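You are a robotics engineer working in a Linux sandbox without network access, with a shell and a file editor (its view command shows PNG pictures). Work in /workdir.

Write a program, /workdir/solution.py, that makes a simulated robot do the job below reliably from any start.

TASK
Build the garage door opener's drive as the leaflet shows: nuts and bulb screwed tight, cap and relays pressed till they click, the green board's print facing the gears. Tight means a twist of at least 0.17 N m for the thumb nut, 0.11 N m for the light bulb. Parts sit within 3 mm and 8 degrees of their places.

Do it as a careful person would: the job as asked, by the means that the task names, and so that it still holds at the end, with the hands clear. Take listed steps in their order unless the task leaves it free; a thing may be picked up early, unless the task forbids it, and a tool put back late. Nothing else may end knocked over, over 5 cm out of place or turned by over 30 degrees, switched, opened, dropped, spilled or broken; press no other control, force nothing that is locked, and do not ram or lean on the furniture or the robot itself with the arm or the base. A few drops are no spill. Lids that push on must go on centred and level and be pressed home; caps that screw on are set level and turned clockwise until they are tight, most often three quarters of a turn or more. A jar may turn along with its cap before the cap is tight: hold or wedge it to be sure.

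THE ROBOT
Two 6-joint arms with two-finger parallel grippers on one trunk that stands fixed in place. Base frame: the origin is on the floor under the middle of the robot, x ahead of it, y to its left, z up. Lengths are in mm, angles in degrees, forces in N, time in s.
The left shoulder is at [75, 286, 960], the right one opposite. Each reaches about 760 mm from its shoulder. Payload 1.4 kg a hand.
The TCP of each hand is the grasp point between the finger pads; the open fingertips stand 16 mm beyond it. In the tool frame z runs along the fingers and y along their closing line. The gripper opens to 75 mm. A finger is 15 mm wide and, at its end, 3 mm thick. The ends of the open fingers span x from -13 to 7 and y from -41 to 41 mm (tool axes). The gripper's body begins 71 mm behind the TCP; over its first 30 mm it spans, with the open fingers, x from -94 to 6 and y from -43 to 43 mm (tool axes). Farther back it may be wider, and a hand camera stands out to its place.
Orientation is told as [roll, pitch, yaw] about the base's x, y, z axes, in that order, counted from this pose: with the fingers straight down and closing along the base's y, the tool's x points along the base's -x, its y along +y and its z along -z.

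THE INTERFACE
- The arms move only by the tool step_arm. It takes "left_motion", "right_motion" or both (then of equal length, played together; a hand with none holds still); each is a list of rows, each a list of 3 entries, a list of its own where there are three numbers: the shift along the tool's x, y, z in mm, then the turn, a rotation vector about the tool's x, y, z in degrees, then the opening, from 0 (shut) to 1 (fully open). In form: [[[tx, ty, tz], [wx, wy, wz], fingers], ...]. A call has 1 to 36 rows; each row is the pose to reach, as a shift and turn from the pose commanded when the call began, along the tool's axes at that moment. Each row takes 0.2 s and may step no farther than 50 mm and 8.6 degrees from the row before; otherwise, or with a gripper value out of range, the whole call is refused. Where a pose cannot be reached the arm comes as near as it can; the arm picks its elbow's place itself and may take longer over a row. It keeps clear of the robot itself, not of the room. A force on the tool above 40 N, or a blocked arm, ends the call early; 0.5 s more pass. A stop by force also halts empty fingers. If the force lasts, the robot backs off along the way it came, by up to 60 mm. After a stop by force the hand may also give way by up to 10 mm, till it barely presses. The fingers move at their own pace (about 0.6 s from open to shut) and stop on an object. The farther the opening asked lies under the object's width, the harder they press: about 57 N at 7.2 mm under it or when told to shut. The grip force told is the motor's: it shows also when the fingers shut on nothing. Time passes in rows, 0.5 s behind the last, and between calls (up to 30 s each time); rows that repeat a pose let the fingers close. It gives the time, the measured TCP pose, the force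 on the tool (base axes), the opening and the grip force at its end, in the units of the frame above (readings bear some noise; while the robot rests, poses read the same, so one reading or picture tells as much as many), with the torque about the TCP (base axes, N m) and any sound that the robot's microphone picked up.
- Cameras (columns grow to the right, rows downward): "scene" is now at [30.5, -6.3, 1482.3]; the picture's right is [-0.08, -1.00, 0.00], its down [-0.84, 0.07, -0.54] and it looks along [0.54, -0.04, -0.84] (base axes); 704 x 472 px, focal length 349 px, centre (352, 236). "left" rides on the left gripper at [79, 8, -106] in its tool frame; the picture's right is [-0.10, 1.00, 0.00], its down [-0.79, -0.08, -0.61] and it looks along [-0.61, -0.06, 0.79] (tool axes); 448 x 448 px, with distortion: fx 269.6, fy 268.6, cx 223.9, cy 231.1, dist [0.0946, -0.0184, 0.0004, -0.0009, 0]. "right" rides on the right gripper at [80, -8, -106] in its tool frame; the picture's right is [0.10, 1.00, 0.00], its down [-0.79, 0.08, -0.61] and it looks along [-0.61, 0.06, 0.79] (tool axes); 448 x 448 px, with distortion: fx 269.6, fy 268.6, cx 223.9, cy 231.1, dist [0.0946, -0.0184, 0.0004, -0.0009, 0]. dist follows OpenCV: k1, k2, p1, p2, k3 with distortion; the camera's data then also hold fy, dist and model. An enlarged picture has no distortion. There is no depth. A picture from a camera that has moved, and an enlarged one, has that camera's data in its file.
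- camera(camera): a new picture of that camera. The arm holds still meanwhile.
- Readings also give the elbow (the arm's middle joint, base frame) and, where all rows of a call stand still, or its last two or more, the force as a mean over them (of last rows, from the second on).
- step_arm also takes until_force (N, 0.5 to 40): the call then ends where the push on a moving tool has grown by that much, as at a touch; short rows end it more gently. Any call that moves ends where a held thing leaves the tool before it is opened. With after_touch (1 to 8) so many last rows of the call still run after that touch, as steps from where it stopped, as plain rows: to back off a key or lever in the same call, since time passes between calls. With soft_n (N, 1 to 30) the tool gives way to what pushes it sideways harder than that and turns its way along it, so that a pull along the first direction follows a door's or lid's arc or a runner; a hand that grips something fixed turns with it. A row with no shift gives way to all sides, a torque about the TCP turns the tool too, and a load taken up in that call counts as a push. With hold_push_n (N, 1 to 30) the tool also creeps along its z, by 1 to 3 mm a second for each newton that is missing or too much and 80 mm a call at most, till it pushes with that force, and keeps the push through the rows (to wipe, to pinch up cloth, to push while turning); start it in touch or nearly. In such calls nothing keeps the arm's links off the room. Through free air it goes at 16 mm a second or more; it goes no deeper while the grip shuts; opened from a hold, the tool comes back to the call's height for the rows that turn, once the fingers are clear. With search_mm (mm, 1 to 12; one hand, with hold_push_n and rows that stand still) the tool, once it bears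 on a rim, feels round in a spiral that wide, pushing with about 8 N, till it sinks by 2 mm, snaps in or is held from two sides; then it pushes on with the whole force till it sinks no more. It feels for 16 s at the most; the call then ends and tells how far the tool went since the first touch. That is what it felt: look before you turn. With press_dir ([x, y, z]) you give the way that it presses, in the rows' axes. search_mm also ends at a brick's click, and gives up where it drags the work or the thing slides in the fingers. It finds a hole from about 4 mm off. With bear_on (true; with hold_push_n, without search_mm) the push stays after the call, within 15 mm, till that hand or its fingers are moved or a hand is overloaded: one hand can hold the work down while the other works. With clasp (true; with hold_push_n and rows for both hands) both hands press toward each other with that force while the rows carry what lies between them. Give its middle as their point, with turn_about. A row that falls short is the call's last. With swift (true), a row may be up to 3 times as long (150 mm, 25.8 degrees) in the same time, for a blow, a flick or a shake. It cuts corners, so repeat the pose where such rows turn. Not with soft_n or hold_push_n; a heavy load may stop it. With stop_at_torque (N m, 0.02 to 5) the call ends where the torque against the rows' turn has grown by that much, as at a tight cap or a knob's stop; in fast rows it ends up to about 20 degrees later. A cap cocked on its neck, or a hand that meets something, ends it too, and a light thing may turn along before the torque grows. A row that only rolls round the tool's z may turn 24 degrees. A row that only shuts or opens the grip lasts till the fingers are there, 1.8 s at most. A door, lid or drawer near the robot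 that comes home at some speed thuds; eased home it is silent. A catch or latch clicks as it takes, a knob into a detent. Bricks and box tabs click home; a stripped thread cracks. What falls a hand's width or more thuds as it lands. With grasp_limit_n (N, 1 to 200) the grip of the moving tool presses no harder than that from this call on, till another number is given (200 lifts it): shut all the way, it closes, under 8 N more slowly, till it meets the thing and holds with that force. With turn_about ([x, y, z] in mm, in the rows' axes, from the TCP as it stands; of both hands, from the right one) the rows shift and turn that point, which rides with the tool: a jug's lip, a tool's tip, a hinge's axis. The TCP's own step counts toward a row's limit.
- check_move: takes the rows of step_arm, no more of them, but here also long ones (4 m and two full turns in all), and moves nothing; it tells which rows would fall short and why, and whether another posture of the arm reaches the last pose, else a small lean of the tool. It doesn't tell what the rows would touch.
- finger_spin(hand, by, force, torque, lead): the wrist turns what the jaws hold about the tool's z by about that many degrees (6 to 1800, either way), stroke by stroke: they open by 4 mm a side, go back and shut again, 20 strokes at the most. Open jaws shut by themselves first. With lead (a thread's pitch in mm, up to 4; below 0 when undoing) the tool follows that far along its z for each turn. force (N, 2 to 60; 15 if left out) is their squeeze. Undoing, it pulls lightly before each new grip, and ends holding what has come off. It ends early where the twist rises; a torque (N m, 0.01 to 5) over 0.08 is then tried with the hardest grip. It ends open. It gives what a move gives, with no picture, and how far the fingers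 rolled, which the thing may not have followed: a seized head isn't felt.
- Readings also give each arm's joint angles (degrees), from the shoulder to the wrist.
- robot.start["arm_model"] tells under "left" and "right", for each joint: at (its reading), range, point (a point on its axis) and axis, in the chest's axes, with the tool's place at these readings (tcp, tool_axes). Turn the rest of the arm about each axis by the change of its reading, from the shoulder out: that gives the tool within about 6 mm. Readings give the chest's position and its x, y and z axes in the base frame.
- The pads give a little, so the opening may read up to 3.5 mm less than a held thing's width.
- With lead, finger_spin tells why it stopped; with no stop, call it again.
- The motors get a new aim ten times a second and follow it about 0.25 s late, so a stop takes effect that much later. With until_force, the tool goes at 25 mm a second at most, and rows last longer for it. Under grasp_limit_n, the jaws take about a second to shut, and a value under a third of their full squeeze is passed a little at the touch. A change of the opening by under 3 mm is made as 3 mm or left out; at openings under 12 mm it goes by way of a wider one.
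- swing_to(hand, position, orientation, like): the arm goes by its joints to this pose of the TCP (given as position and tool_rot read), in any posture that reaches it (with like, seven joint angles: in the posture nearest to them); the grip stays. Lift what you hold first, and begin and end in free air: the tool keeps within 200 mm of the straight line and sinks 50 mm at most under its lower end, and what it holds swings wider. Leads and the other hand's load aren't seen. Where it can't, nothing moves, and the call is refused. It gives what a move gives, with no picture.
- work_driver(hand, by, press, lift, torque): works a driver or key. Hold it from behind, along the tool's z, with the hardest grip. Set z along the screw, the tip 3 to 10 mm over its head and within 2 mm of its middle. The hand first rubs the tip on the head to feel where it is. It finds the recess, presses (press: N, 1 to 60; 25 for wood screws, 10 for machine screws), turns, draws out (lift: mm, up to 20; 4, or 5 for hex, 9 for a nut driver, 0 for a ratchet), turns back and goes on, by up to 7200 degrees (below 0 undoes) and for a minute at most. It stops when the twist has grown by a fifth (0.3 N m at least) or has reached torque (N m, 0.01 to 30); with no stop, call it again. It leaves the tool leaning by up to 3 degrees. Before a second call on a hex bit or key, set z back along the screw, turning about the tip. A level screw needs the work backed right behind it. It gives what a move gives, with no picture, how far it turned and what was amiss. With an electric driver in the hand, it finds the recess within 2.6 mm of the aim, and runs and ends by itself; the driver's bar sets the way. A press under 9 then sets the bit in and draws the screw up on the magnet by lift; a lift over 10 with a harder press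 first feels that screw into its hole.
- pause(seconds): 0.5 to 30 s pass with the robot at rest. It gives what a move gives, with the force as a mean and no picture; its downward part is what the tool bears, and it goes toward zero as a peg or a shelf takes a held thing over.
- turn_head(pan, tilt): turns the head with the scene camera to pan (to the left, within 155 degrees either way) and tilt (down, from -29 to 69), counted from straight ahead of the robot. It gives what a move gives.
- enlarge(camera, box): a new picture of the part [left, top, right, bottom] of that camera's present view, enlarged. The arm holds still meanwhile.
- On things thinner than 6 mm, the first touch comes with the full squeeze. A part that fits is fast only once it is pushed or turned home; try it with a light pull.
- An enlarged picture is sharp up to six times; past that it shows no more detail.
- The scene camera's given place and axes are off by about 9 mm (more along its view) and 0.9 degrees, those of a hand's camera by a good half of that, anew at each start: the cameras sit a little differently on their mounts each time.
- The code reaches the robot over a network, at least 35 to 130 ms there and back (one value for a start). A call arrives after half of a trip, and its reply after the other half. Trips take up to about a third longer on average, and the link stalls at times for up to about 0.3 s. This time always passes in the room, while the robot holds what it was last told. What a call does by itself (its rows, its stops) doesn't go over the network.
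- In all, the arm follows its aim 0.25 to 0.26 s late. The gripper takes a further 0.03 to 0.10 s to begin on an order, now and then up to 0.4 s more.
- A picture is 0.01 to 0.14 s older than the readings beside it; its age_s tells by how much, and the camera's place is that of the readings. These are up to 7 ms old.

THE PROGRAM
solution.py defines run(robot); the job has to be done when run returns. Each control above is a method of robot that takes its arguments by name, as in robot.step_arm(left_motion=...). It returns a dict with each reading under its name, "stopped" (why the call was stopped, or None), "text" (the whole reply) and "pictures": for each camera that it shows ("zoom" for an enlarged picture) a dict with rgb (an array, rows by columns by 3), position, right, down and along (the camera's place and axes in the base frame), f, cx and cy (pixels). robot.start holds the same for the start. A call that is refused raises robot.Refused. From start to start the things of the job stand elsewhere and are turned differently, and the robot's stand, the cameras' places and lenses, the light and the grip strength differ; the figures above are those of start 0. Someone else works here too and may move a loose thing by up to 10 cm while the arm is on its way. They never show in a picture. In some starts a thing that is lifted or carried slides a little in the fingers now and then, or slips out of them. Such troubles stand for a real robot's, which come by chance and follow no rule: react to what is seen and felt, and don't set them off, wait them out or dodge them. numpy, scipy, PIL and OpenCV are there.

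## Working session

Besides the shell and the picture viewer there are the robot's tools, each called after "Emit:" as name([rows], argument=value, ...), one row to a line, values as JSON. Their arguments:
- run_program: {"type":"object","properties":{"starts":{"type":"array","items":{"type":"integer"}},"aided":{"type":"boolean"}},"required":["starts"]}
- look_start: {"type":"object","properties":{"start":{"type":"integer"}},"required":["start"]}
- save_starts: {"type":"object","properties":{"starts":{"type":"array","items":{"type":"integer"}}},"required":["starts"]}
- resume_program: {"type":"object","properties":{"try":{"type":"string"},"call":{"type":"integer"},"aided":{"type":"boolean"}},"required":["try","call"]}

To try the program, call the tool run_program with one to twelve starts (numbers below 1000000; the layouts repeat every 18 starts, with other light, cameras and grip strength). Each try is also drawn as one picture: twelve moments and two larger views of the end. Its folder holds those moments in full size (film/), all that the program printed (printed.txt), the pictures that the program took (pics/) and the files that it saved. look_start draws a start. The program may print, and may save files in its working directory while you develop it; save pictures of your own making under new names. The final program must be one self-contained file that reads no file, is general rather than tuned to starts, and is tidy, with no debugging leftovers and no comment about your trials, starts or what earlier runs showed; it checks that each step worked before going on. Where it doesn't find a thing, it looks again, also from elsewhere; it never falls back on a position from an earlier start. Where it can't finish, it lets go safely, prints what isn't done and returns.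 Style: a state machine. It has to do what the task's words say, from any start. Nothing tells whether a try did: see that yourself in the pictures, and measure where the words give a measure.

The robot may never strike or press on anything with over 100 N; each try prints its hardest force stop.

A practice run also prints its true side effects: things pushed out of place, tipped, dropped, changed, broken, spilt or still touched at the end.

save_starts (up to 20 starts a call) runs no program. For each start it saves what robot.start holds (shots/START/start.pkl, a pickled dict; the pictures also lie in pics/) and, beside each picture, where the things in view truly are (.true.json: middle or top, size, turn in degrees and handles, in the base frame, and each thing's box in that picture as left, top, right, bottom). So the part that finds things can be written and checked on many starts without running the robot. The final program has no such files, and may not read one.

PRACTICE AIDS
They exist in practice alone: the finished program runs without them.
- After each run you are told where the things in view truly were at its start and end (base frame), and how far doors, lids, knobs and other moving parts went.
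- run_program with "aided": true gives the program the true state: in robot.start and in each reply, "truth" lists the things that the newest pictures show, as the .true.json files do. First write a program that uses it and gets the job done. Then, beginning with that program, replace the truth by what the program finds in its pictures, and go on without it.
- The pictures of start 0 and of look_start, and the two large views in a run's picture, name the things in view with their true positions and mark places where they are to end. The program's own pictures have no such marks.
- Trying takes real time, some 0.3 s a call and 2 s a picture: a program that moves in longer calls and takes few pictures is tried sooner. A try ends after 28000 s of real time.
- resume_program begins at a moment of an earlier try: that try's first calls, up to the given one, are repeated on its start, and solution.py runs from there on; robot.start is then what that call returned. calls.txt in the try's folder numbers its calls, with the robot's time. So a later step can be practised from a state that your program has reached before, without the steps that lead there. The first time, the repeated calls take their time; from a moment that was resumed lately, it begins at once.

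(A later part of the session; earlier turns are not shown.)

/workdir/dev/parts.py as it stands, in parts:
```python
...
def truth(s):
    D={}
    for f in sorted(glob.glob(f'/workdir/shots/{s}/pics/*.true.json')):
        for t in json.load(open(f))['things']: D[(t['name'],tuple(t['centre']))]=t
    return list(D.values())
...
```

```bash
cd /workdir; cat solution.py; cat dev/load.py dev/prog.py dev/chas.py dev/parts.py dev/mont.py dev/bundle.py; ls /tmp/*.pkl
```

```text
import sys
sys.path.insert(0,'/workdir/dev')
from prog import *
class H:
    def __init__(s,robot,side):
        s.robot,s.side=robot,side; s.L=Linkage(robot.start,side); s.q=s.L.angles(robot.start[side+'_joint angles']); s.g=1; s.log=[]
    def note(s,r,tag):
        s.r=r; s.q=s.L.angles(r[s.side+'_joint angles']); s.log.append((tag,s.cmd.copy(),s.q,{k:v for k,v in r.items() if k!='pictures'})); return r
    def swing(s,T):
        s.cmd=s.L.inverse(T); s.off=np.zeros(6); s.goal=s.cmd.copy()
        return s.note(s.robot.swing_to(hand=s.side,position=T[:3,3].tolist(),orientation=[float(x) for x in to_rpy(T[:3,:3])]),'swing')
    def play(s,Q,tag='',**k):
        rel=inv(s.L.forward(s.cmd))@s.L.forward(np.array(Q)); s.cmd=np.array(Q[-1])
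        return s.note(s.robot.step_arm(**{s.side+'_motion':[[t[:3,3].tolist(),rotvec(t).tolist(),s.g] for t in rel]},**k),tag)
    def go(s,goal,n,tag='go'):
        Q=[]; q=s.q.copy(); off=s.cmd-s.q; off=np.clip(off,-FRICTION,FRICTION)
        for t in (1-np.cos(np.arange(1,n+1)/n*np.pi))/2:
            nq=s.q+t*(goal-s.q); off=np.clip(off+4*(nq-q),-FRICTION,FRICTION); q=nq; Q.append(q+off)
        s.goal=goal; return s.play(Q,tag)
    def err(s): return difference(s.L.forward(s.q),s.L.forward(s.goal))
def run(robot):
    A,B=H(robot,'left'),H(robot,'right'); rng=np.random.default_rng(int(os.getcwd().split('start')[1]))
    B.swing(pose(aim(-30,0),(230,-480,960))); T0=pose(aim(-30,25),(500,50,900)); A.swing(T0)
    t=A.r['clock']; A.swing(T0); print('zero swing',A.r['clock']-t)
    for k in range(16):
        T=nudged(T0,rng.normal(size=6)*[12,12,12,2,2,2]); A.go(A.L.inverse(T),4 if k%2 else 8); e=[A.err()[:3]]
        for i in range(3):
            miss=A.goal-A.q; c=np.where(abs(miss)>.12,A.cmd+miss,A.cmd)
            flip=(abs(miss)>.12)&(np.sign(miss)!=np.sign(A.cmd-A.q)); c=np.where(flip,A.goal+np.sign(miss)*FRICTION,c)
            A.play([c],'settle'); e.append(A.err()[:3])
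        print(np.array(e).ravel().round(1))
    # press on the table
    A.g=0
    for bearing,lean,at in((-60,25,(335,60)),(0,10,(335,100))):
        T=pose(aim(bearing,lean),at+(830,)); A.swing(T); A.go(A.L.inverse(shifted(T,-EZ*55)),8)
        for i in range(5): A.go(A.L.inverse(shifted(A.L.forward(A.goal),-EZ*6)),2,'down')
        q=A.q.copy(); J=A.L.jacobian(q); J[:3]/=1000; J[3:]*=DEG; J/=DEG
        print('touch',A.L.forward(q)[:3,3])
        for F in((0,0,-6),(0,0,-12),(0,0,-18),(3,0,-18),(0,3,-18),(-3,0,-18),(0,-3,-18),(0,0,-24),(0,0,-12),(0,0,-3)):
            c=q+J[:3].T@F/STIFFNESS; A.play(np.linspace(A.cmd,c,5)[1:].tolist()+[c]*2,'press')
            print(F,A.r['left_contact_force'],A.r['left_torque'],(A.q-q).round(1),A.r['stopped'])
        A.go(A.L.inverse(T),8)
    # hands toward each other
    A.g=.3; B.g=.45
    TA=pose(aim(-70,75),(400,0,950)); A.swing(shifted(TA,-TA[:3,2]*5)); A.go(A.L.inverse(TA),3)
    TB=TA@pose(rot(EX*180)@rot(EZ*90),(0,0,22))@pose(); 
    for TB in(TB,TB@pose(rot(EZ*180))):
        TB=turned(TB,EZ*-35,TA[:3,3]+TA[:3,2]*11); qb=B.L.inverse(TB); print(qb,B.L.slack(qb))
        if B.L.slack(qb)<0: continue
        B.swing(TB@pose(at=(0,0,-120))); B.play([B.cmd]*2)
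        print(robot.check_move(right_motion=[[[0,0,d],[0,0,0],B.g] for d in(40,80,100,110,120)])['text'][:600])
        for d in(80,40,20,10,0):
            B.go(B.L.inverse(TB@pose(at=(0,0,-d))),5,'meet'); print(d,B.err()[:3],B.r['right_contact_force'],B.r['stopped'])
        print(B.r['text'][:200]); robot.camera(camera='right'); robot.camera(camera='scene'); B.go(B.L.inverse(TB@pose(at=(0,0,-120))),8); break
    pickle.dump((A.log,B.log),open('log.pkl','wb'))
import numpy as np,cv2,json,glob,pickle,sys,os,time
from PIL import Image,ImageDraw
sys.path.insert(0,'/workdir/dev')
from mont import mont
np.set_printoptions(precision=2,suppress=True,linewidth=200)
for _f in sorted(glob.glob('/workdir/src/[a-y]_*.py')): exec(compile(open(_f).read(),_f,'exec'))
def loadpic(f):
    d=json.load(open(f[:-4]+'.json')); d['rgb']=np.array(Image.open(f).convert('RGB')); return d
def draw(view,items,scale=2,text='',im=None):
    im=cv2.resize(view.rgb,None,fx=scale,fy=scale,interpolation=cv2.INTER_CUBIC)
    for k,(sh,X) in enumerate(items):
        _,uv,n,w=seen_edges(sh,X,view,[it for j,it in enumerate(items) if j!=k],most=5000)
        for u in uv: cv2.circle(im,tuple(np.rint(((u+.5)*scale-.5)*8).astype(int)),5,[(255,0,255),(0,255,0),(0,200,255)][min(k,1) if k<2 else 1+k%2],-1,cv2.LINE_AA,3)
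    cv2.putText(im,text,(3,14),0,.5,(255,255,0),1,cv2.LINE_AA)
    return im
import numpy as np,cv2,glob,pickle,time,os
np.set_printoptions(precision=2,suppress=True,linewidth=200)
for _f in sorted(glob.glob('/workdir/src/[a-y]_*.py')): exec(compile(open(_f).read(),_f,'exec'))
from bundle import *
from types import SimpleNamespace as NS
par=dict(zf=5,lip=12,lipw=2,bx=-45,by=-5,br=14,bi=9.5,bz=22,s1x=-89,s1y=-5,s2x=-1,s2y=-5,sr=4,sz=97,sc=1,tx=-45,ty=-51,tr=7,tz=38,pr=4,pz=62,
 cx=26,cy=-52,cr=20.5,ci=17.5,cz=24,kx=-99,ky=60,kr=17,ki=13.5,kz=35,lx0=-114,lx1=-64,ly0=-75,ly1=-49,
 wy=31,wz=48,wr=4.5,px0=-75,px1=-69,py0=25,py1=39,pzz=55,mx0=24,mx1=39,mx2=97,mx3=111,mr=35,mr2=37,fx0=45,fx1=96,fy0=10,fy1=52,
 r1x=72.5,r2x=106.5,ry=-52,rw=13.5,rh=16.5,rz=19,rzi=13,riw=10.5,rih=13.5,g1x=-55,g2x=5,gy=70,gw=3,gh=5,gz=32,W=125,H=85)
def make(p):
    p=NS(**p); s=Shape(2.5)
    s.box((-p.W,-p.H,0),(p.W,p.H,p.zf),0)
    for sg in(-1,1):
        s.path([(-p.W+3,sg*p.H,p.zf),(p.W-3,sg*p.H,p.zf)],.5)
        s.box((min(sg*p.W,sg*(p.W-p.lipw)),-p.H,0),(max(sg*p.W,sg*(p.W-p.lipw)),p.H,p.lip),0)
        s.path([(sg*p.W,-p.H,p.lip),(sg*p.W,p.H,p.lip)],.4)
    s.path([(p.lx0,p.ly0,p.zf+.2),(p.lx1,p.ly0,p.zf+.2),(p.lx1,p.ly1,p.zf+.2),(p.lx0,p.ly1,p.zf+.2)],.7,True)
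    s.spacing=1.5
    for x,y,r,i,z in((p.bx,p.by,p.br,p.bi,p.bz),(p.cx,p.cy,p.cr,p.ci,p.cz),(p.kx,p.ky,p.kr,p.ki,p.kz)):
        s.lathe([(r,p.zf,1),(r,z,1)],(x,y,0),bore=i).ring(np.array((x,y,z)),i)
    for x,y in((p.s1x,p.s1y),(p.s2x,p.s2y)): s.lathe([(p.sr,p.zf,1),(p.sr,p.sz-1.2,0),(p.sr-p.sc,p.sz,1)],(x,y,0))
    s.lathe([(p.tr,p.zf,1),(p.tr,p.tz,1),(p.pr,p.tz,0),(p.pr,p.pz-1.2,0),(p.pr-p.sc,p.pz,1)],(p.tx,p.ty,0))
    s.box((p.px0,p.py0,p.zf),(p.px1,p.py1,p.pzz),.7)
    s.lathe([(p.wr,-24,0),(p.wr,p.mx0,0)],(0,p.wy,p.wz),EX).tube((-64,p.wy,p.wz),38,9.5,0,EX)
    s.spacing=2.5
    s.lathe([(p.mr,p.mx0,.6),(p.mr,p.mx1,0),(p.mr2,p.mx1,.6),(p.mr2,p.mx2,.6),(p.mr,p.mx2,0),(p.mr,p.mx3,.6)],(0,p.wy,p.wz),EX)
    s.box((p.fx0,p.fy0,p.zf),(p.fx1,p.fy1,20),.4)
    s.spacing=1.5
    for x in(p.r1x,p.r2x):
        s.box((x-p.rw,p.ry-p.rh,p.zf),(x+p.rw,p.ry+p.rh,p.rzi),.7)
        for sg in(-1,1):
            s.box((x+sg*(p.rw+p.riw)/2-(p.rw-p.riw)/2,p.ry-p.rih,p.rzi-2),(x+sg*(p.rw+p.riw)/2+(p.rw-p.riw)/2,p.ry+p.rih,p.rz),0)
            s.box((x-p.riw,p.ry+sg*(p.rh+p.rih)/2-(p.rh-p.rih)/2,p.rzi-2),(x+p.riw,p.ry+sg*(p.rh+p.rih)/2+(p.rh-p.rih)/2,p.rz),0)
            s.path([(x+sg*p.rw,p.ry-p.rih,p.rz),(x+sg*p.rw,p.ry+p.rih,p.rz)]).path([(x-p.riw,p.ry+sg*p.rh,p.rz),(x+p.riw,p.ry+sg*p.rh,p.rz)])
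    for x in(p.g1x,p.g2x): s.box((x-p.gw,p.gy-p.gh,p.zf),(x+p.gw,p.gy+p.gh,p.gz),.6)
    return s
def fingers(view,h,r):
    T=pose(from_rpy(r[h+'_tool_rot']),r[h+'_position']); g=r[h+'_finger_gap']/2
    m=np.zeros_like(view.free)
    for sg in(-1,1):
        P=[(x,sg*y,z) for x in(-13,8) for y,z in((g-2,17),(g+5,17))]+[(x,sg*y,-62) for x in(-60,4) for y in(g-2,g+38)]
        cv2.fillConvexPoly(m,cv2.convexHull(np.rint(view.project(apply(T,P))).astype(np.int32)),1)
    P=[(x,y,z) for x in(-100,5) for y in(-80,80) for z in(-55,-75)]
    cv2.fillConvexPoly(m,cv2.convexHull(np.rint(view.project(apply(T,P))).clip(-3000,3000).astype(np.int32)),1)
    view.free=1-cv2.dilate(m,np.ones((15,15)))
if __name__=='__main__':
    obs=[];meta=[]; sh=make(par); print(len(sh.edges),len(sh.flanks),len(sh.tubes),len(sh.boxes))
    for s in(0,2,4,9):
        L=pickle.load(open(f'/workdir/runs/006_start{s}/log.pkl','rb')); F=sorted(glob.glob(f'/workdir/runs/006_start{s}/pics/*zoom.png')); i=0
        ch=json.load(open(f'/workdir/shots/{s}/pics/000_scene.true.json'))['things'][0]; X0=pose(rot(EZ*ch['yaw']),ch['centre'][:2]+[740])
        for l in L:
            if l[0]=='swing_to': r=l[4]
            if l[0]!='enlarge': continue
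            f=F[i]; i+=1
            if l[1]!='chassis': continue
            v=View(loadpic(f)); h=l[2]['camera']
            if h!='scene': fingers(v,h,r)
            t=time.process_time()
            if h!='scene' and v.f>400: m=fit(sh,X,[v],X,spread(10,3),(8,5,3))
            else: m=find(sh,X0,v,spread(15,4),50); m=fit(sh,m.X,[v],m.X,spread(15,4),(8,5,3))
            X=m.X; obs.append([v,X]); meta.append((s,h,f,X0,r)); print(s,h,f[-12:-9],round(m.score,2),int(m.count),difference(X,X0),round(time.process_time()-t,2))
    pickle.dump(([o[1] for o in obs],meta),open('/tmp/ch0.pkl','wb'))
    mont([draw(obs[i][0],[(sh,obs[i][1])],1.5) for i in (0,2,4,27,29,72)],'/tmp/a.png',3,.8)
from bundle import *
from types import SimpleNamespace as NS
def teeth(s,n,root,tip,z0,z1,wr,wt,w=.5):
    P=[r*level(360*(k+d)/n) for k in range(n) for r,d in((root,-wr),(tip,-wt),(tip,wt),(root,wr))]
    sp=s.spacing; s.spacing=9
    s.path([p+z1*EZ for p in P],w,True).path([p+z0*EZ for p in P],w,True)
    s.spacing=4.5
    for k,p in enumerate(P):
        if k%4 in(1,2): s.path([p+z0*EZ,p+z1*EZ],w)
    s.spacing=sp
    return s
def R(s,z,*rs,w=1):
    for r in rs: s.ring(z*EZ,r,weight=w)
    return s
def bushing(p):
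    p=NS(**p); s=Shape().lathe([(p.r,0,1),(p.r,p.f,.6),(p.R,p.f,1),(p.R,p.h,1)],bore=p.b)
    return R(R(s,p.h,p.c),0,p.c0)
def shaft(p):
    p=NS(**p); return Shape(1.5).lathe([(p.r-1.5,0,1),(p.r,1.5,0),(p.r,p.a,.6),(p.R,p.a,1),(p.R,p.b,1),(p.r,p.b,.6),(p.r,p.h-p.c,.6),(p.r-p.c,p.h,1)])
def gear(n):
  def mk(p):
    p=NS(**p); s=Shape().lathe([(p.r,p.f,.6),(p.r,p.h,1)],bore=p.b).tube(0*EZ,p.f,p.root,p.b)
    return R(R(teeth(s,n,p.root,p.tip,0,p.f,p.wr,p.wt),p.h,p.c),0,p.c)
  return mk
def spacer(p):
    p=NS(**p); s=Shape(1.5).lathe([(p.r,0,1),(p.r,p.h,1)],bore=p.b); return R(R(s,p.h,p.c),0,p.c)
def plate(p):
    p=NS(**p); s=Shape(1.5).box((-p.L,-p.W,0),(p.L,p.W,p.h))
    for x,r in((-p.x,p.r),(0,p.R),(p.x,p.r)): s.ring(np.array((x,0,p.h)),r).ring(np.array((x,0,0)),r)
    return s
def nut(p):
    p=NS(**p); s=Shape().lathe([(p.r,0,1),(p.r,p.f,.6),(p.R,p.f,.7),(p.R,p.h,1)],bore=p.b); return R(R(s,p.h,p.b),0,p.c)
def cap(p):
    p=NS(**p); s=Shape().lathe([(p.r,0,1),(p.r,p.h-p.c,.5),(p.r-p.c,p.h,.7)]); return R(s,0,p.b)
def board(p):
    p=NS(**p); return Shape(1.5).box((-p.W,-p.t,0),(p.W,p.t,p.h)).box((p.a0,-p.ay,p.az0),(p.a1,-p.t,p.az1),.6).box((p.b0,-p.by,p.bz0),(p.b1,-p.t,p.bz1),.6).box((p.c0,-p.cy,p.cz0),(p.c1,-p.t,p.cz1),.6).lathe([(p.dr,p.t,0),(p.dr,p.dy,.6)],(p.dx,0,p.dz),-EY*.99999+EZ*.004)
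def capacitor(p):
    p=NS(**p); s=Shape(1.5).lathe([(p.r,0,1),(p.r,p.a,.7),(p.b,p.a,0),(p.b,p.h,1)]); return s
def relay(p):
    p=NS(**p); return Shape().box((-p.x,-p.y,0),(p.x,p.y,p.h))
def bulb(p):
    p=NS(**p); prof=[(p.r0,0,.7),(p.r,p.z0,0),(p.r,p.z1,.7),(p.r2,p.z1+1,0),(p.r3,32,0)]+[(p.R*np.cos(a*DEG),p.c+p.R*np.sin(a*DEG),0) for a in range(-30,91,15)]
    return Shape(1.5).lathe(prof)
K={'flanged bushing':(bushing,dict(r=9,f=13,R=13,h=17,b=6.5,c=7.6,c0=7.4),'R h b'),
'drive shaft':(shaft,dict(r=6,a=21,b=26,R=9,h=104,c=1.5),'h'),
'drive gear':(gear(32),dict(r=12,f=14,h=28,b=6.5,c=6.7,root=25.5,tip=29,wr=.35,wt=.15),'tip b'),
'limit gear':(gear(18),dict(r=8.5,f=12,h=22,b=4.5,c=4.7,root=13.5,tip=17,wr=.35,wt=.15),'tip b'),
'chain sprocket':(gear(8),dict(r=11,f=5,h=16,b=6.5,c=6.7,root=14,tip=20,wr=.25,wt=.08),'tip b'),
'long spacer':(spacer,dict(r=8,h=70,b=4.6,c=4.8),'h b'),
'bearing plate':(plate,dict(L=59,W=16,h=5,x=44,r=5,R=10),'L'),
'thumb nut':(nut,dict(r=8,f=4,R=12.2,h=14,b=4.5,c=5),'h'),
'shaft cap':(cap,dict(r=10,h=14,c=1,b=7),'r'),
'logic board':(board,dict(W=30,t=1,h=56,a0=7,a1=21,ay=8,az0=8,az1=20,b0=-21,b1=-1,by=4,bz0=10,bz1=20,c0=-19,c1=-9,cy=3.5,cz0=27,cz1=33,dr=3.5,dy=7,dx=13,dz=29),'W'),
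'start capacitor':(capacitor,dict(r=17,a=60,b=16,h=62),'r'),
'motor relay':(relay,dict(x=9.7,y=12.7,h=29.4),''),
'light bulb':(bulb,dict(r0=9,z0=3,r=12,z1=21,r2=13,r3=15.5,R=22,c=52),'R')}
def sphere(step):
    out=[np.eye(3),rot(EX*180)]
    for t in np.arange(step,179,step):
        n=round(360*np.sin(t*DEG)/step); out+=[rot(level(360*k/n)*t) for k in range(n)]
    return out
def search(name,sh,h,view,c,t=None,reach=40):
    if name in('motor relay',): Rs=[rot(EZ*a)@rot(EY*90) for a in range(0,180,15)]
    elif name in('bearing plate','logic board'): Rs=[rot(EZ*t['yaw'])]
    elif t and t['tilt']<3: Rs=[rot(EZ*a) for a in((0,4,8,22) if 'gear' in name or 'spro' in name else (0,))]
    elif t: Rs=[rot(level(a)*t['tilt'])@rot(EZ*b) for a in range(0,360,20) for b in((0,10,22) if 'gear' in name or 'spro' in name else (0,))]
    else: Rs=[rot(level(a)*79) for a in range(0,360,20)]+[np.eye(3)]
    H=[]
    for Rm in Rs:
        X=pose(Rm,c-Rm[:,2]*h/2); _,uv,n,w=seen_edges(sh,X,view); d,sc=best_shift(view,uv,n,w,reach)
        if sc: m=uv.mean(0); H.append((sc,turned(X,arc(view.ray(m),view.ray(m+d)),view.T[:3,3])))
    H.sort(key=lambda a:-a[0]); return max([fit(sh,X,[view],X,spread(12,6),(10,7,5,3)) for _,X in H[:3]],key=lambda m:m.score) if H else None
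def truth(s):
    D={}
    for f in sorted(glob.glob(f'/workdir/shots/{s}/pics/*.true.json')):
        for t in json.load(open(f))['things']: D[(t['name'],tuple(t['centre']))]=t
    return list(D.values())
def logviews(run):
    L=pickle.load(open(f'/workdir/runs/{run}/log.pkl','rb')); F=sorted(glob.glob(f'/workdir/runs/{run}/pics/*zoom.png')); i=0; r=None
    for l in L:
        if l[0] in('swing_to','step_arm'): r=l[4]
        if l[0]=='enlarge': yield l[1],l[2]['camera'],F[i],r; i+=1
if __name__=='__main__':
    import chas
    OBS={k:[] for k in K}
    for run,s in [(f'006_start{s}',s) for s in(0,2,4,9)]+[(f'008_start{s}',s) for s in range(9)]:
        T=truth(s)
        for tag,cam,f,r in logviews(run):
            if tag not in K and tag!='tile330': continue
            v=View(loadpic(f))
            if cam!='scene': chas.fingers(v,cam,r)
            for t in T:
                n=t['name']
                if n not in K or (cam!='scene' and n!=tag): continue
                c=np.array(t['centre']); uv=v.project(c[None])
                if not v.shows(uv,60)[0]: continue
                m=search(n,K[n][0](K[n][1]),t['size'][2],v,c,t,45 if cam=='scene' else 110)
                if m: OBS[n].append((f,cam,r,m.X,m.score))
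    pickle.dump(OBS,open('/tmp/pobs.pkl','wb'))
    for n,o in OBS.items(): print(n,' '.join(f'{a[1][0]}{a[4]:.2f}' for a in o))
import sys,glob
from PIL import Image,ImageDraw
def mont(files,out,cols=3,scale=1):
    ims=[Image.open(f).convert('RGB') if isinstance(f,str) else Image.fromarray(f) for f in files]
    ims=[i.resize((int(i.width*scale),int(i.height*scale)),Image.LANCZOS) for i in ims]
    w=max(i.width for i in ims); h=max(i.height for i in ims)
    W=Image.new('RGB',(w*min(cols,len(ims)),h*((len(ims)+cols-1)//cols)))
    for k,i in enumerate(ims):
        if isinstance(files[k],str): ImageDraw.Draw(i).text((3,3),files[k].split('/')[-1],fill=(255,255,0))
        W.paste(i,((k%cols)*w,(k//cols)*h))
    W.save(out)
if __name__=='__main__':
    mont(sys.argv[4:],sys.argv[1],int(sys.argv[2]),float(sys.argv[3]))
from load import *
def bundle(make,par,obs,free,rounds,prior_sd=3.,stiff=None,verbose=True):
    """obs: list of [view,X]; make(par)->Shape with (nearly) fixed topology"""
    par0=dict(par); stiff=spread(30,10) if stiff is None else stiff
    for reach in rounds:
        sh=make(par); shs=[]
        for k in free:
            for e in (.01,-.01,.003):
                s2=make({**par,k:par[k]+e})
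                if s2.edges.shape==sh.edges.shape and s2.flanks.shape==sh.flanks.shape: break
            else: raise Exception(k)
            shs.append((s2,e))
        n=len(free); H=np.eye(n)/prior_sd**2; g=np.array([par0[k]-par[k] for k in free])/prior_sd**2; sc=[]
        for o in obs:
            view,X=o[:2]; others=o[2] if len(o)>2 else ()
            m=fit(sh,X,[view],X,stiff,(reach,reach),others); X=o[1]=m.X; sc.append(m.score)
            keep,uv,nr,w=seen_edges(sh,X,view,others,most=2500); eye=apply(inv(X),view.T[:3,3])
            if len(keep)<20: continue
            P=sh.outline(eye)[keep,:3]
            Jx=np.stack([np.sum((view.project(apply(nudged(X,np.eye(6)[i]*.01),P))-uv)*nr,1)/.01 for i in range(6)],1)
            Jp=np.stack([np.sum((view.project(apply(X,s2.outline(eye)[keep,:3]))-uv)*nr,1)/e for s2,e in shs],1)
            off,st=view.edges_across(uv,nr,reach); miss,tr=pick_edges(off,st,np.zeros(len(uv)),reach*.35); w=w*tr*.3
            A=Jx.T@(Jx*w[:,None])+stiff; B=Jx.T@(Jp*w[:,None]); Ai=np.linalg.inv(A)
            H+=Jp.T@(Jp*w[:,None])-B.T@Ai@B; g+=Jp.T@(w*miss)-B.T@Ai@(Jx.T@(w*miss))
        d=np.linalg.solve(H,g); sd=np.sqrt(np.diag(np.linalg.inv(H)))
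        for k,x in zip(free,d): par[k]+=x
        if verbose: print('reach',reach,'score',np.mean(sc).round(3),'min',np.min(sc).round(2),'step',np.abs(d).max().round(2),flush=True)
    print(', '.join(f'{k}={par[k]:.2f}'+(f'(?{s:.1f})' if s>.15 else '') for k,s in zip(free,sd)))
    return sc
/tmp/ch0.pkl
/tmp/ch1.pkl
/tmp/pobs.pkl
/tmp/ppar.pkl
```

View /workdir/start0/pics/000_scene.png

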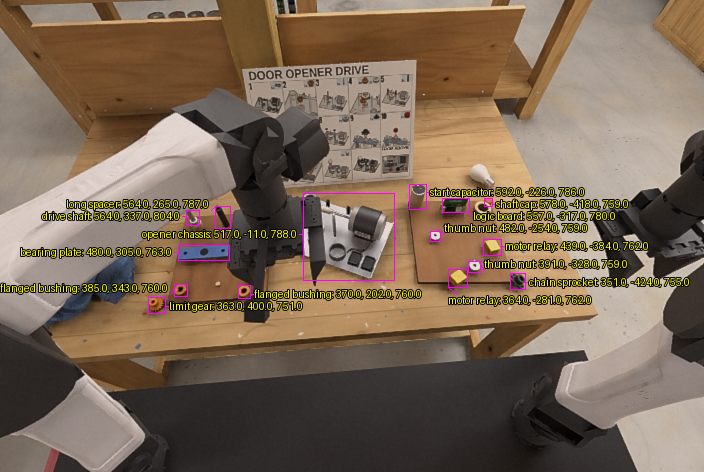

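```bash
cd /workdir/dev; cat > t.py <<'E'
from parts import *
import collections
D=collections.defaultdict(list)
for s in range(18):
    for t in truth(s): D[t['name']].append((s,t))
for n,L in D.items():
    print(n,L[0][1]['size'])
    print('   ',' | '.join(f"{s}:{t['centre'][0]:.0f},{t['centre'][1]:.0f},{t['centre'][2]-740:.0f}"+(f" t{t['tilt']:.0f}" if t.get('tilt',0)>2 else '')+(f" y{t['yaw']:.0f}" if n in('opener chassis','bearing plate','logic board') else '') for s,t in L))
print(L[0][1])
E
python t.py; python -c "
import pickle
print({k:round(v,2) for k,v in pickle.load(open('/tmp/ch1.pkl','rb'))[0].items()})
for k,v in pickle.load(open('/tmp/ppar.pkl','rb')).items(): print(k,{a:round(float(b),2) for a,b in v.items()})"
```

```text
opener chassis [250.0, 170.0, 97.0]
    0:517,-11,48 y-117 | 1:485,141,48 y-86 | 2:536,-65,48 y-92 | 3:540,-20,48 y-90 | 4:494,92,48 y-99 | 5:519,-122,48 y-97 | 6:542,-19,48 y-84 | 7:491,-119,48 y-119 | 8:499,-76,48 y-94 | 9:465,167,48 y-4 | 10:505,16,48 y-100 | 11:538,-21,48 y-91 | 12:508,-90,48 y-85 | 13:514,71,48 y-86 | 14:525,59,48 y-87 | 15:533,-45,48 y-90 | 16:503,-22,48 y-121 | 17:498,41,48 y-98
flanged bushing [26.0, 26.0, 17.0]
    0:370,202,20 | 0:385,343,20 | 1:424,328,20 | 1:349,367,8 t180 | 2:386,163,8 t180 | 2:501,249,20 | 3:434,173,20 | 3:522,401,8 | 4:395,302,20 | 4:391,490,11 t74 | 5:421,69,20 | 5:530,292,8 | 6:438,165,20 | 6:482,326,20 | 7:421,70,20 | 7:418,182,20 | 8:392,211,11 t74 | 8:464,175,20 | 9:385,331,20 | 9:414,420,20 | 10:370,328,8 t180 | 10:498,440,8 | 11:462,202,20 | 11:423,330,20 | 12:554,131,20 | 12:467,240,20 | 13:367,268,8 t180 | 13:438,466,20 | 14:414,295,20 | 14:427,409,20 | 15:425,109,8 t180 | 15:504,410,8 | 16:374,195,20 | 16:513,413,8 | 17:400,235,20 | 17:521,459,8
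drive shaft [18.0, 18.0, 104.0]
    0:564,337,64 | 1:587,478,64 | 2:634,285,64 | 3:610,328,64 | 4:586,429,64 | 5:622,233,64 | 6:614,337,64 | 7:614,237,64 | 8:614,287,64 | 9:570,486,64 | 10:614,387,64 | 11:614,337,64 | 12:614,287,64 | 13:614,437,64 | 14:614,436,64 | 15:614,337,64 | 16:564,337,64 | 17:562,386,64
drive gear [58.0, 58.0, 28.0]
    0:444,180,26 | 1:508,337,26 | 2:545,150,26 | 3:536,184,26 | 4:524,293,26 | 5:533,98,26 | 6:530,199,26 | 7:530,99,26 | 8:530,149,26 | 9:514,321,26 | 10:530,249,26 | 11:530,199,26 | 12:398,279,23 t19 | 13:397,389,22 t19 | 14:502,299,26 | 15:530,199,26 | 16:448,191,26 | 17:484,244,26
limit gear [34.0, 34.0, 22.0]
    0:363,400,11 | 1:398,518,19 t39 | 2:493,350,11 | 3:427,234,23 | 4:427,389,23 | 5:478,233,23 | 6:417,360,23 | 7:488,301,11 | 8:468,344,16 t22 | 9:602,554,11 | 10:418,416,23 | 11:564,403,11 | 12:524,364,11 | 13:577,503,11 | 14:470,501,11 | 15:479,351,23 | 16:418,384,19 t36 | 17:414,380,23
long spacer [16.0, 16.0, 70.0]
    0:564,265,47 | 2:631,213,47 | 2:629,141,47 | 3:615,256,47 | 3:620,184,47 | 4:583,357,47 | 4:579,285,47 | 5:620,161,47 | 5:617,89,47 | 6:614,193,47 | 7:614,165,47 | 7:614,93,47 | 8:614,215,47 | 8:614,143,47 | 9:571,414,47 | 9:573,342,47 | 10:614,243,47 | 11:614,265,47 | 11:614,193,47 | 12:614,215,47 | 12:614,143,47 | 13:614,293,47 | 14:611,364,47 | 14:609,292,47 | 15:614,265,47 | 15:614,193,47 | 16:564,193,47 | 17:565,314,47 | 17:568,242,47
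bearing plate [118.0, 32.0, 5.0]
    0:480,305,23 y-90 | 1:504,443,23 y-88 | 2:549,256,23 y-92 | 3:528,290,23 y-86 | 4:501,401,23 y-93 | 5:537,204,23 y-92 | 6:530,305,23 y-90 | 7:530,205,23 y-90 | 8:530,255,23 y-90 | 9:486,452,23 y-89 | 10:530,355,23 y-90 | 11:530,305,23 y-90 | 12:530,255,23 y-90 | 13:530,405,23 y-90 | 14:529,406,23 y-92 | 15:530,305,23 y-90 | 16:480,305,23 y-90 | 17:479,350,23 y-87
chain sprocket [40.0, 40.0, 16.0]
    0:351,-424,15 t23 | 1:376,-199,20 | 2:479,-440,20 | 3:398,-407,15 t24 | 4:394,-327,15 t25 | 5:427,-526,16 t26 | 6:429,-401,20 | 7:435,-422,20 | 8:450,-464,20 | 9:465,-274,20 | 10:454,-362,20 | 11:444,-405,20 | 12:439,-450,20 | 13:441,-219,20 | 14:417,-262,20 | 15:405,-241,18 t38 | 16:419,-400,20 | 17:369,-297,18 t38
start capacitor [34.0, 34.0, 69.0]
    0:592,-226,46 | 1:543,-3,25 t75 | 2:673,-313,35 | 3:589,-212,46 | 4:625,-189,35 | 5:708,-381,35 | 6:710,-259,17 t90 | 7:669,-282,35 | 8:712,-278,17 t90 | 9:598,-95,46 | 10:701,-207,17 t90 | 11:675,-187,35 | 12:695,-376,35 | 13:705,-171,17 t90 | 14:700,-215,18 t90 | 15:640,-229,46 | 16:620,-332,35 | 17:676,-236,17 t90
logic board [60.0, 9.0, 56.0]
    0:557,-317,40 y-95 | 1:560,-155,40 y-90 | 2:610,-355,40 y-90 | 3:610,-305,40 y-90 | 4:560,-205,40 y-90 | 5:614,-402,40 y-89 | 6:616,-296,40 y-85 | 7:610,-405,40 y-90 | 8:610,-355,40 y-90 | 9:569,-167,40 y-86 | 10:610,-255,40 y-90 | 11:614,-296,40 y-89 | 12:610,-355,40 y-90 | 13:610,-205,40 y-90 | 14:610,-205,40 y-90 | 15:610,-305,40 y-90 | 16:560,-305,40 y-90 | 17:573,-264,40 y-89
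thumb nut [25.0, 25.0, 14.0]
    0:391,-328,19 | 0:482,-254,19 | 1:607,-273,10 t27 | 1:389,-122,19 | 2:458,-232,12 t90 | 2:416,-309,19 | 3:446,-233,19 | 3:475,-311,19 | 4:349,-211,10 t30 | 4:422,-262,19 | 5:403,-339,11 t49 | 5:504,-431,19 | 6:432,-190,10 t28 | 6:544,-234,19 | 7:488,-308,19 | 7:546,-310,19 | 8:490,-290,19 | 8:573,-303,19 | 9:428,-184,19 | 9:354,-107,10 t29 | 10:459,-217,19 | 10:577,-309,19 | 11:421,-271,19 | 11:501,-364,19 | 12:548,-453,19 | 12:561,-404,19 | 13:461,-327,12 t90 | 13:401,-90,10 t29 | 14:533,-293,19 | 14:458,-326,10 t28 | 15:395,-321,12 t90 | 15:468,-326,19 | 16:401,-273,19 | 16:414,-323,19 | 17:375,-166,19 | 17:461,-288,19
shaft cap [20.0, 20.0, 14.0]
    0:578,-418,19 | 1:488,-196,19 | 2:547,-202,7 t180 | 3:491,-358,19 | 4:530,-265,19 | 5:424,-422,19 | 6:487,-228,19 | 7:539,-450,19 | 8:440,-400,19 | 9:523,-104,19 | 10:526,-375,12 t43 | 11:540,-159,7 t180 | 12:451,-273,19 | 13:520,-161,19 | 14:500,-102,19 | 15:448,-398,19 | 16:519,-201,19 | 17:337,-225,7 t180
motor relay [20.0, 26.0, 30.0]
    0:364,-281,22 t90 | 0:439,-384,22 t90 | 1:441,-141,22 t90 | 1:451,-239,22 t90 | 2:543,-449,22 t90 | 3:395,-275,16 t90 | 4:459,-97,22 t90 | 5:484,-362,22 t90 | 6:427,-252,22 t90 | 6:567,-436,13 t90 | 7:439,-505,22 t90 | 8:578,-247,22 t90 | 9:411,-103,22 t90 | 10:517,-191,22 t90 | 10:537,-244,22 t90 | 11:440,-317,22 t90 | 12:452,-318,22 t90 | 13:439,-176,22 t90 | 13:489,-247,22 t90 | 14:565,-187,22 t90 | 15:470,-227,22 t90 | 16:484,-357,22 t90 | 16:521,-300,22 t90 | 17:456,-125,13 t90
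light bulb [44.0, 44.0, 74.0]
    1:642,-237,19 t79
{'name': 'light bulb', 'centre': [642.0, -237.0, 759.0], 'size': [44.0, 44.0, 74.0], 'yaw': -56.0, 'tilt': 79, 'foot_top_z': [724.0, 794.0], 'box': [499, 263, 519, 287]}
{'zf': np.float64(6.83), 'lip': np.float64(13.62), 'lipw': 2, 'bx': np.float64(-44.96), 'by': np.float64(-4.77), 'br': np.float64(14.86), 'bi': np.float64(9.96), 'bz': np.float64(24.19), 's1x': np.float64(-89.24), 's1y': np.float64(-4.74), 's2x': np.float64(-0.95), 's2y': np.float64(-4.96), 'sr': np.float64(3.91), 'sz': 97, 'sc': np.float64(1.03), 'tx': np.float64(-45.13), 'ty': np.float64(-51.77), 'tr': np.float64(6.91), 'tz': np.float64(39.46), 'pr': np.float64(3.84), 'pz': np.float64(63.88), 'cx': np.float64(26.11), 'cy': np.float64(-52.15), 'cr': np.float64(20.82), 'ci': np.float64(18.02), 'cz': np.float64(25.77), 'kx': np.float64(-99.07), 'ky': np.float64(60.54), 'kr': np.float64(16.98), 'ki': np.float64(13.41), 'kz': np.float64(35.15), 'lx0': np.float64(-113.44), 'lx1': np.float64(-63.22), 'ly0': np.float64(-74.98), 'ly1': np.float64(-48.88), 'wy': np.float64(34.92), 'wz': np.float64(46.28), 'wr': np.float64(4.43), 'px0': np.float64(-75.86), 'px1': np.float64(-69.28), 'py0': np.float64(27.93), 'py1': np.float64(40.95), 'pzz': np.float64(54.63), 'mx0': np.float64(30.7), 'mx1': np.float64(44.17), 'mx2': np.float64(96.63), 'mx3': np.float64(110.11), 'mr': np.float64(31.9), 'mr2': np.float64(35.98), 'fx0': np.float64(44.69), 'fx1': np.float64(95.99), 'fy0': np.float64(10.41), 'fy1': np.float64(54.17), 'r1x': np.float64(72.15), 'r2x': np.float64(106.15), 'ry': np.float64(-52.31), 'rw': np.float64(13.66), 'rh': np.float64(16.62), 'rz': np.float64(21.59), 'rzi': np.float64(14.18), 'riw': 10.5, 'rih': 13.5, 'g1x': np.float64(-54.16), 'g2x': np.float64(4.32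), 'gy': np.float64(72.29), 'gw': np.float64(4.13), 'gh': np.float64(4.07), 'gz': np.float64(32.59), 'W': 125, 'H': 85}
flanged bushing {'r': 9.65, 'f': 11.76, 'R': 13.0, 'h': 17.0, 'b': 6.5, 'c': 7.43, 'c0': 7.33}
drive shaft {'r': 5.74, 'a': 21.3, 'b': 26.26, 'R': 8.77, 'h': 104.0, 'c': 1.49}
chain sprocket {'r': 10.76, 'f': 3.89, 'h': 15.52, 'b': 6.5, 'c': 6.48, 'root': 14.09, 'tip': 20.0, 'wr': 0.39, 'wt': 0.12}
long spacer {'r': 8.13, 'h': 70.0, 'b': 4.6, 'c': 4.58}
bearing plate {'L': 59.0, 'W': 15.91, 'h': 4.86, 'x': 44.11, 'r': 4.71, 'R': 9.99}
thumb nut {'r': 7.86, 'f': 3.83, 'R': 12.16, 'h': 14.0, 'b': 4.45, 'c': 5.0}
shaft cap {'r': 10.0, 'h': 13.0, 'c': 0.25, 'b': 7.08}
logic board {'W': 30.0, 't': 0.01, 'h': 56.63, 'a0': 6.86, 'a1': 21.28, 'ay': 7.14, 'az0': 8.24, 'az1': 21.18, 'b0': -19.98, 'b1': -0.64, 'by': 3.47, 'bz0': 9.15, 'bz1': 19.52, 'c0': -18.77, 'c1': -8.67, 'cy': 1.97, 'cz0': 25.03, 'cz1': 31.9, 'dr': 3.46, 'dy': 5.23, 'dx': 12.09, 'dz': 29.97}
start capacitor {'r': 17.0, 'a': 58.28, 'b': 15.94, 'h': 59.56}
motor relay {'x': 9.9, 'y': 12.63, 'h': 29.34}
light bulb {'r0': 9.06, 'z0': 2.96, 'r': 11.81, 'z1': 21.44, 'r2': 12.65, 'r3': 15.55, 'R': 22.0, 'c': 51.8}
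```

```bash
cd /workdir/dev; python mont.py /tmp/a.png 3 0.75 ../runs/008_start{1,2,3,4,5,6}/pics/006_zoom.png ../runs/008_start{1,2,3,4,5,6}/pics/009_zoom.png; ls ../runs/008_start1/pics/*.png; ls ../runs/002_start1/pics ../runs/003_start0/pics | head -40
```

```text
../runs/008_start1/pics/000_left.png
../runs/008_start1/pics/000_right.png
../runs/008_start1/pics/000_scene.png
../runs/008_start1/pics/004_scene.png
../runs/008_start1/pics/005_zoom.png
../runs/008_start1/pics/006_zoom.png
../runs/008_start1/pics/007_zoom.png
../runs/008_start1/pics/008_zoom.png
../runs/008_start1/pics/009_zoom.png
../runs/008_start1/pics/010_zoom.png
../runs/008_start1/pics/011_zoom.png
../runs/008_start1/pics/013_zoom.png
../runs/008_start1/pics/015_zoom.png
../runs/008_start1/pics/017_zoom.png
../runs/008_start1/pics/019_zoom.png
../runs/002_start1/pics:
000_left.json
000_left.png
000_right.json
000_right.png
000_scene.json
000_scene.png

../runs/003_start0/pics:
000_left.json
000_left.png
000_right.json
000_right.png
000_scene.json
000_scene.png
002_scene.json
002_scene.png
003_zoom.json
003_zoom.png
004_zoom.json
004_zoom.png
005_zoom.json
005_zoom.png
006_zoom.json
006_zoom.png
007_zoom.json
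007_zoom.png
008_zoom.json
008_zoom.png
009_zoom.json
009_zoom.png
010_zoom.json
010_zoom.png
011_zoom.json
011_zoom.png
012_zoom.json
012_zoom.png
```

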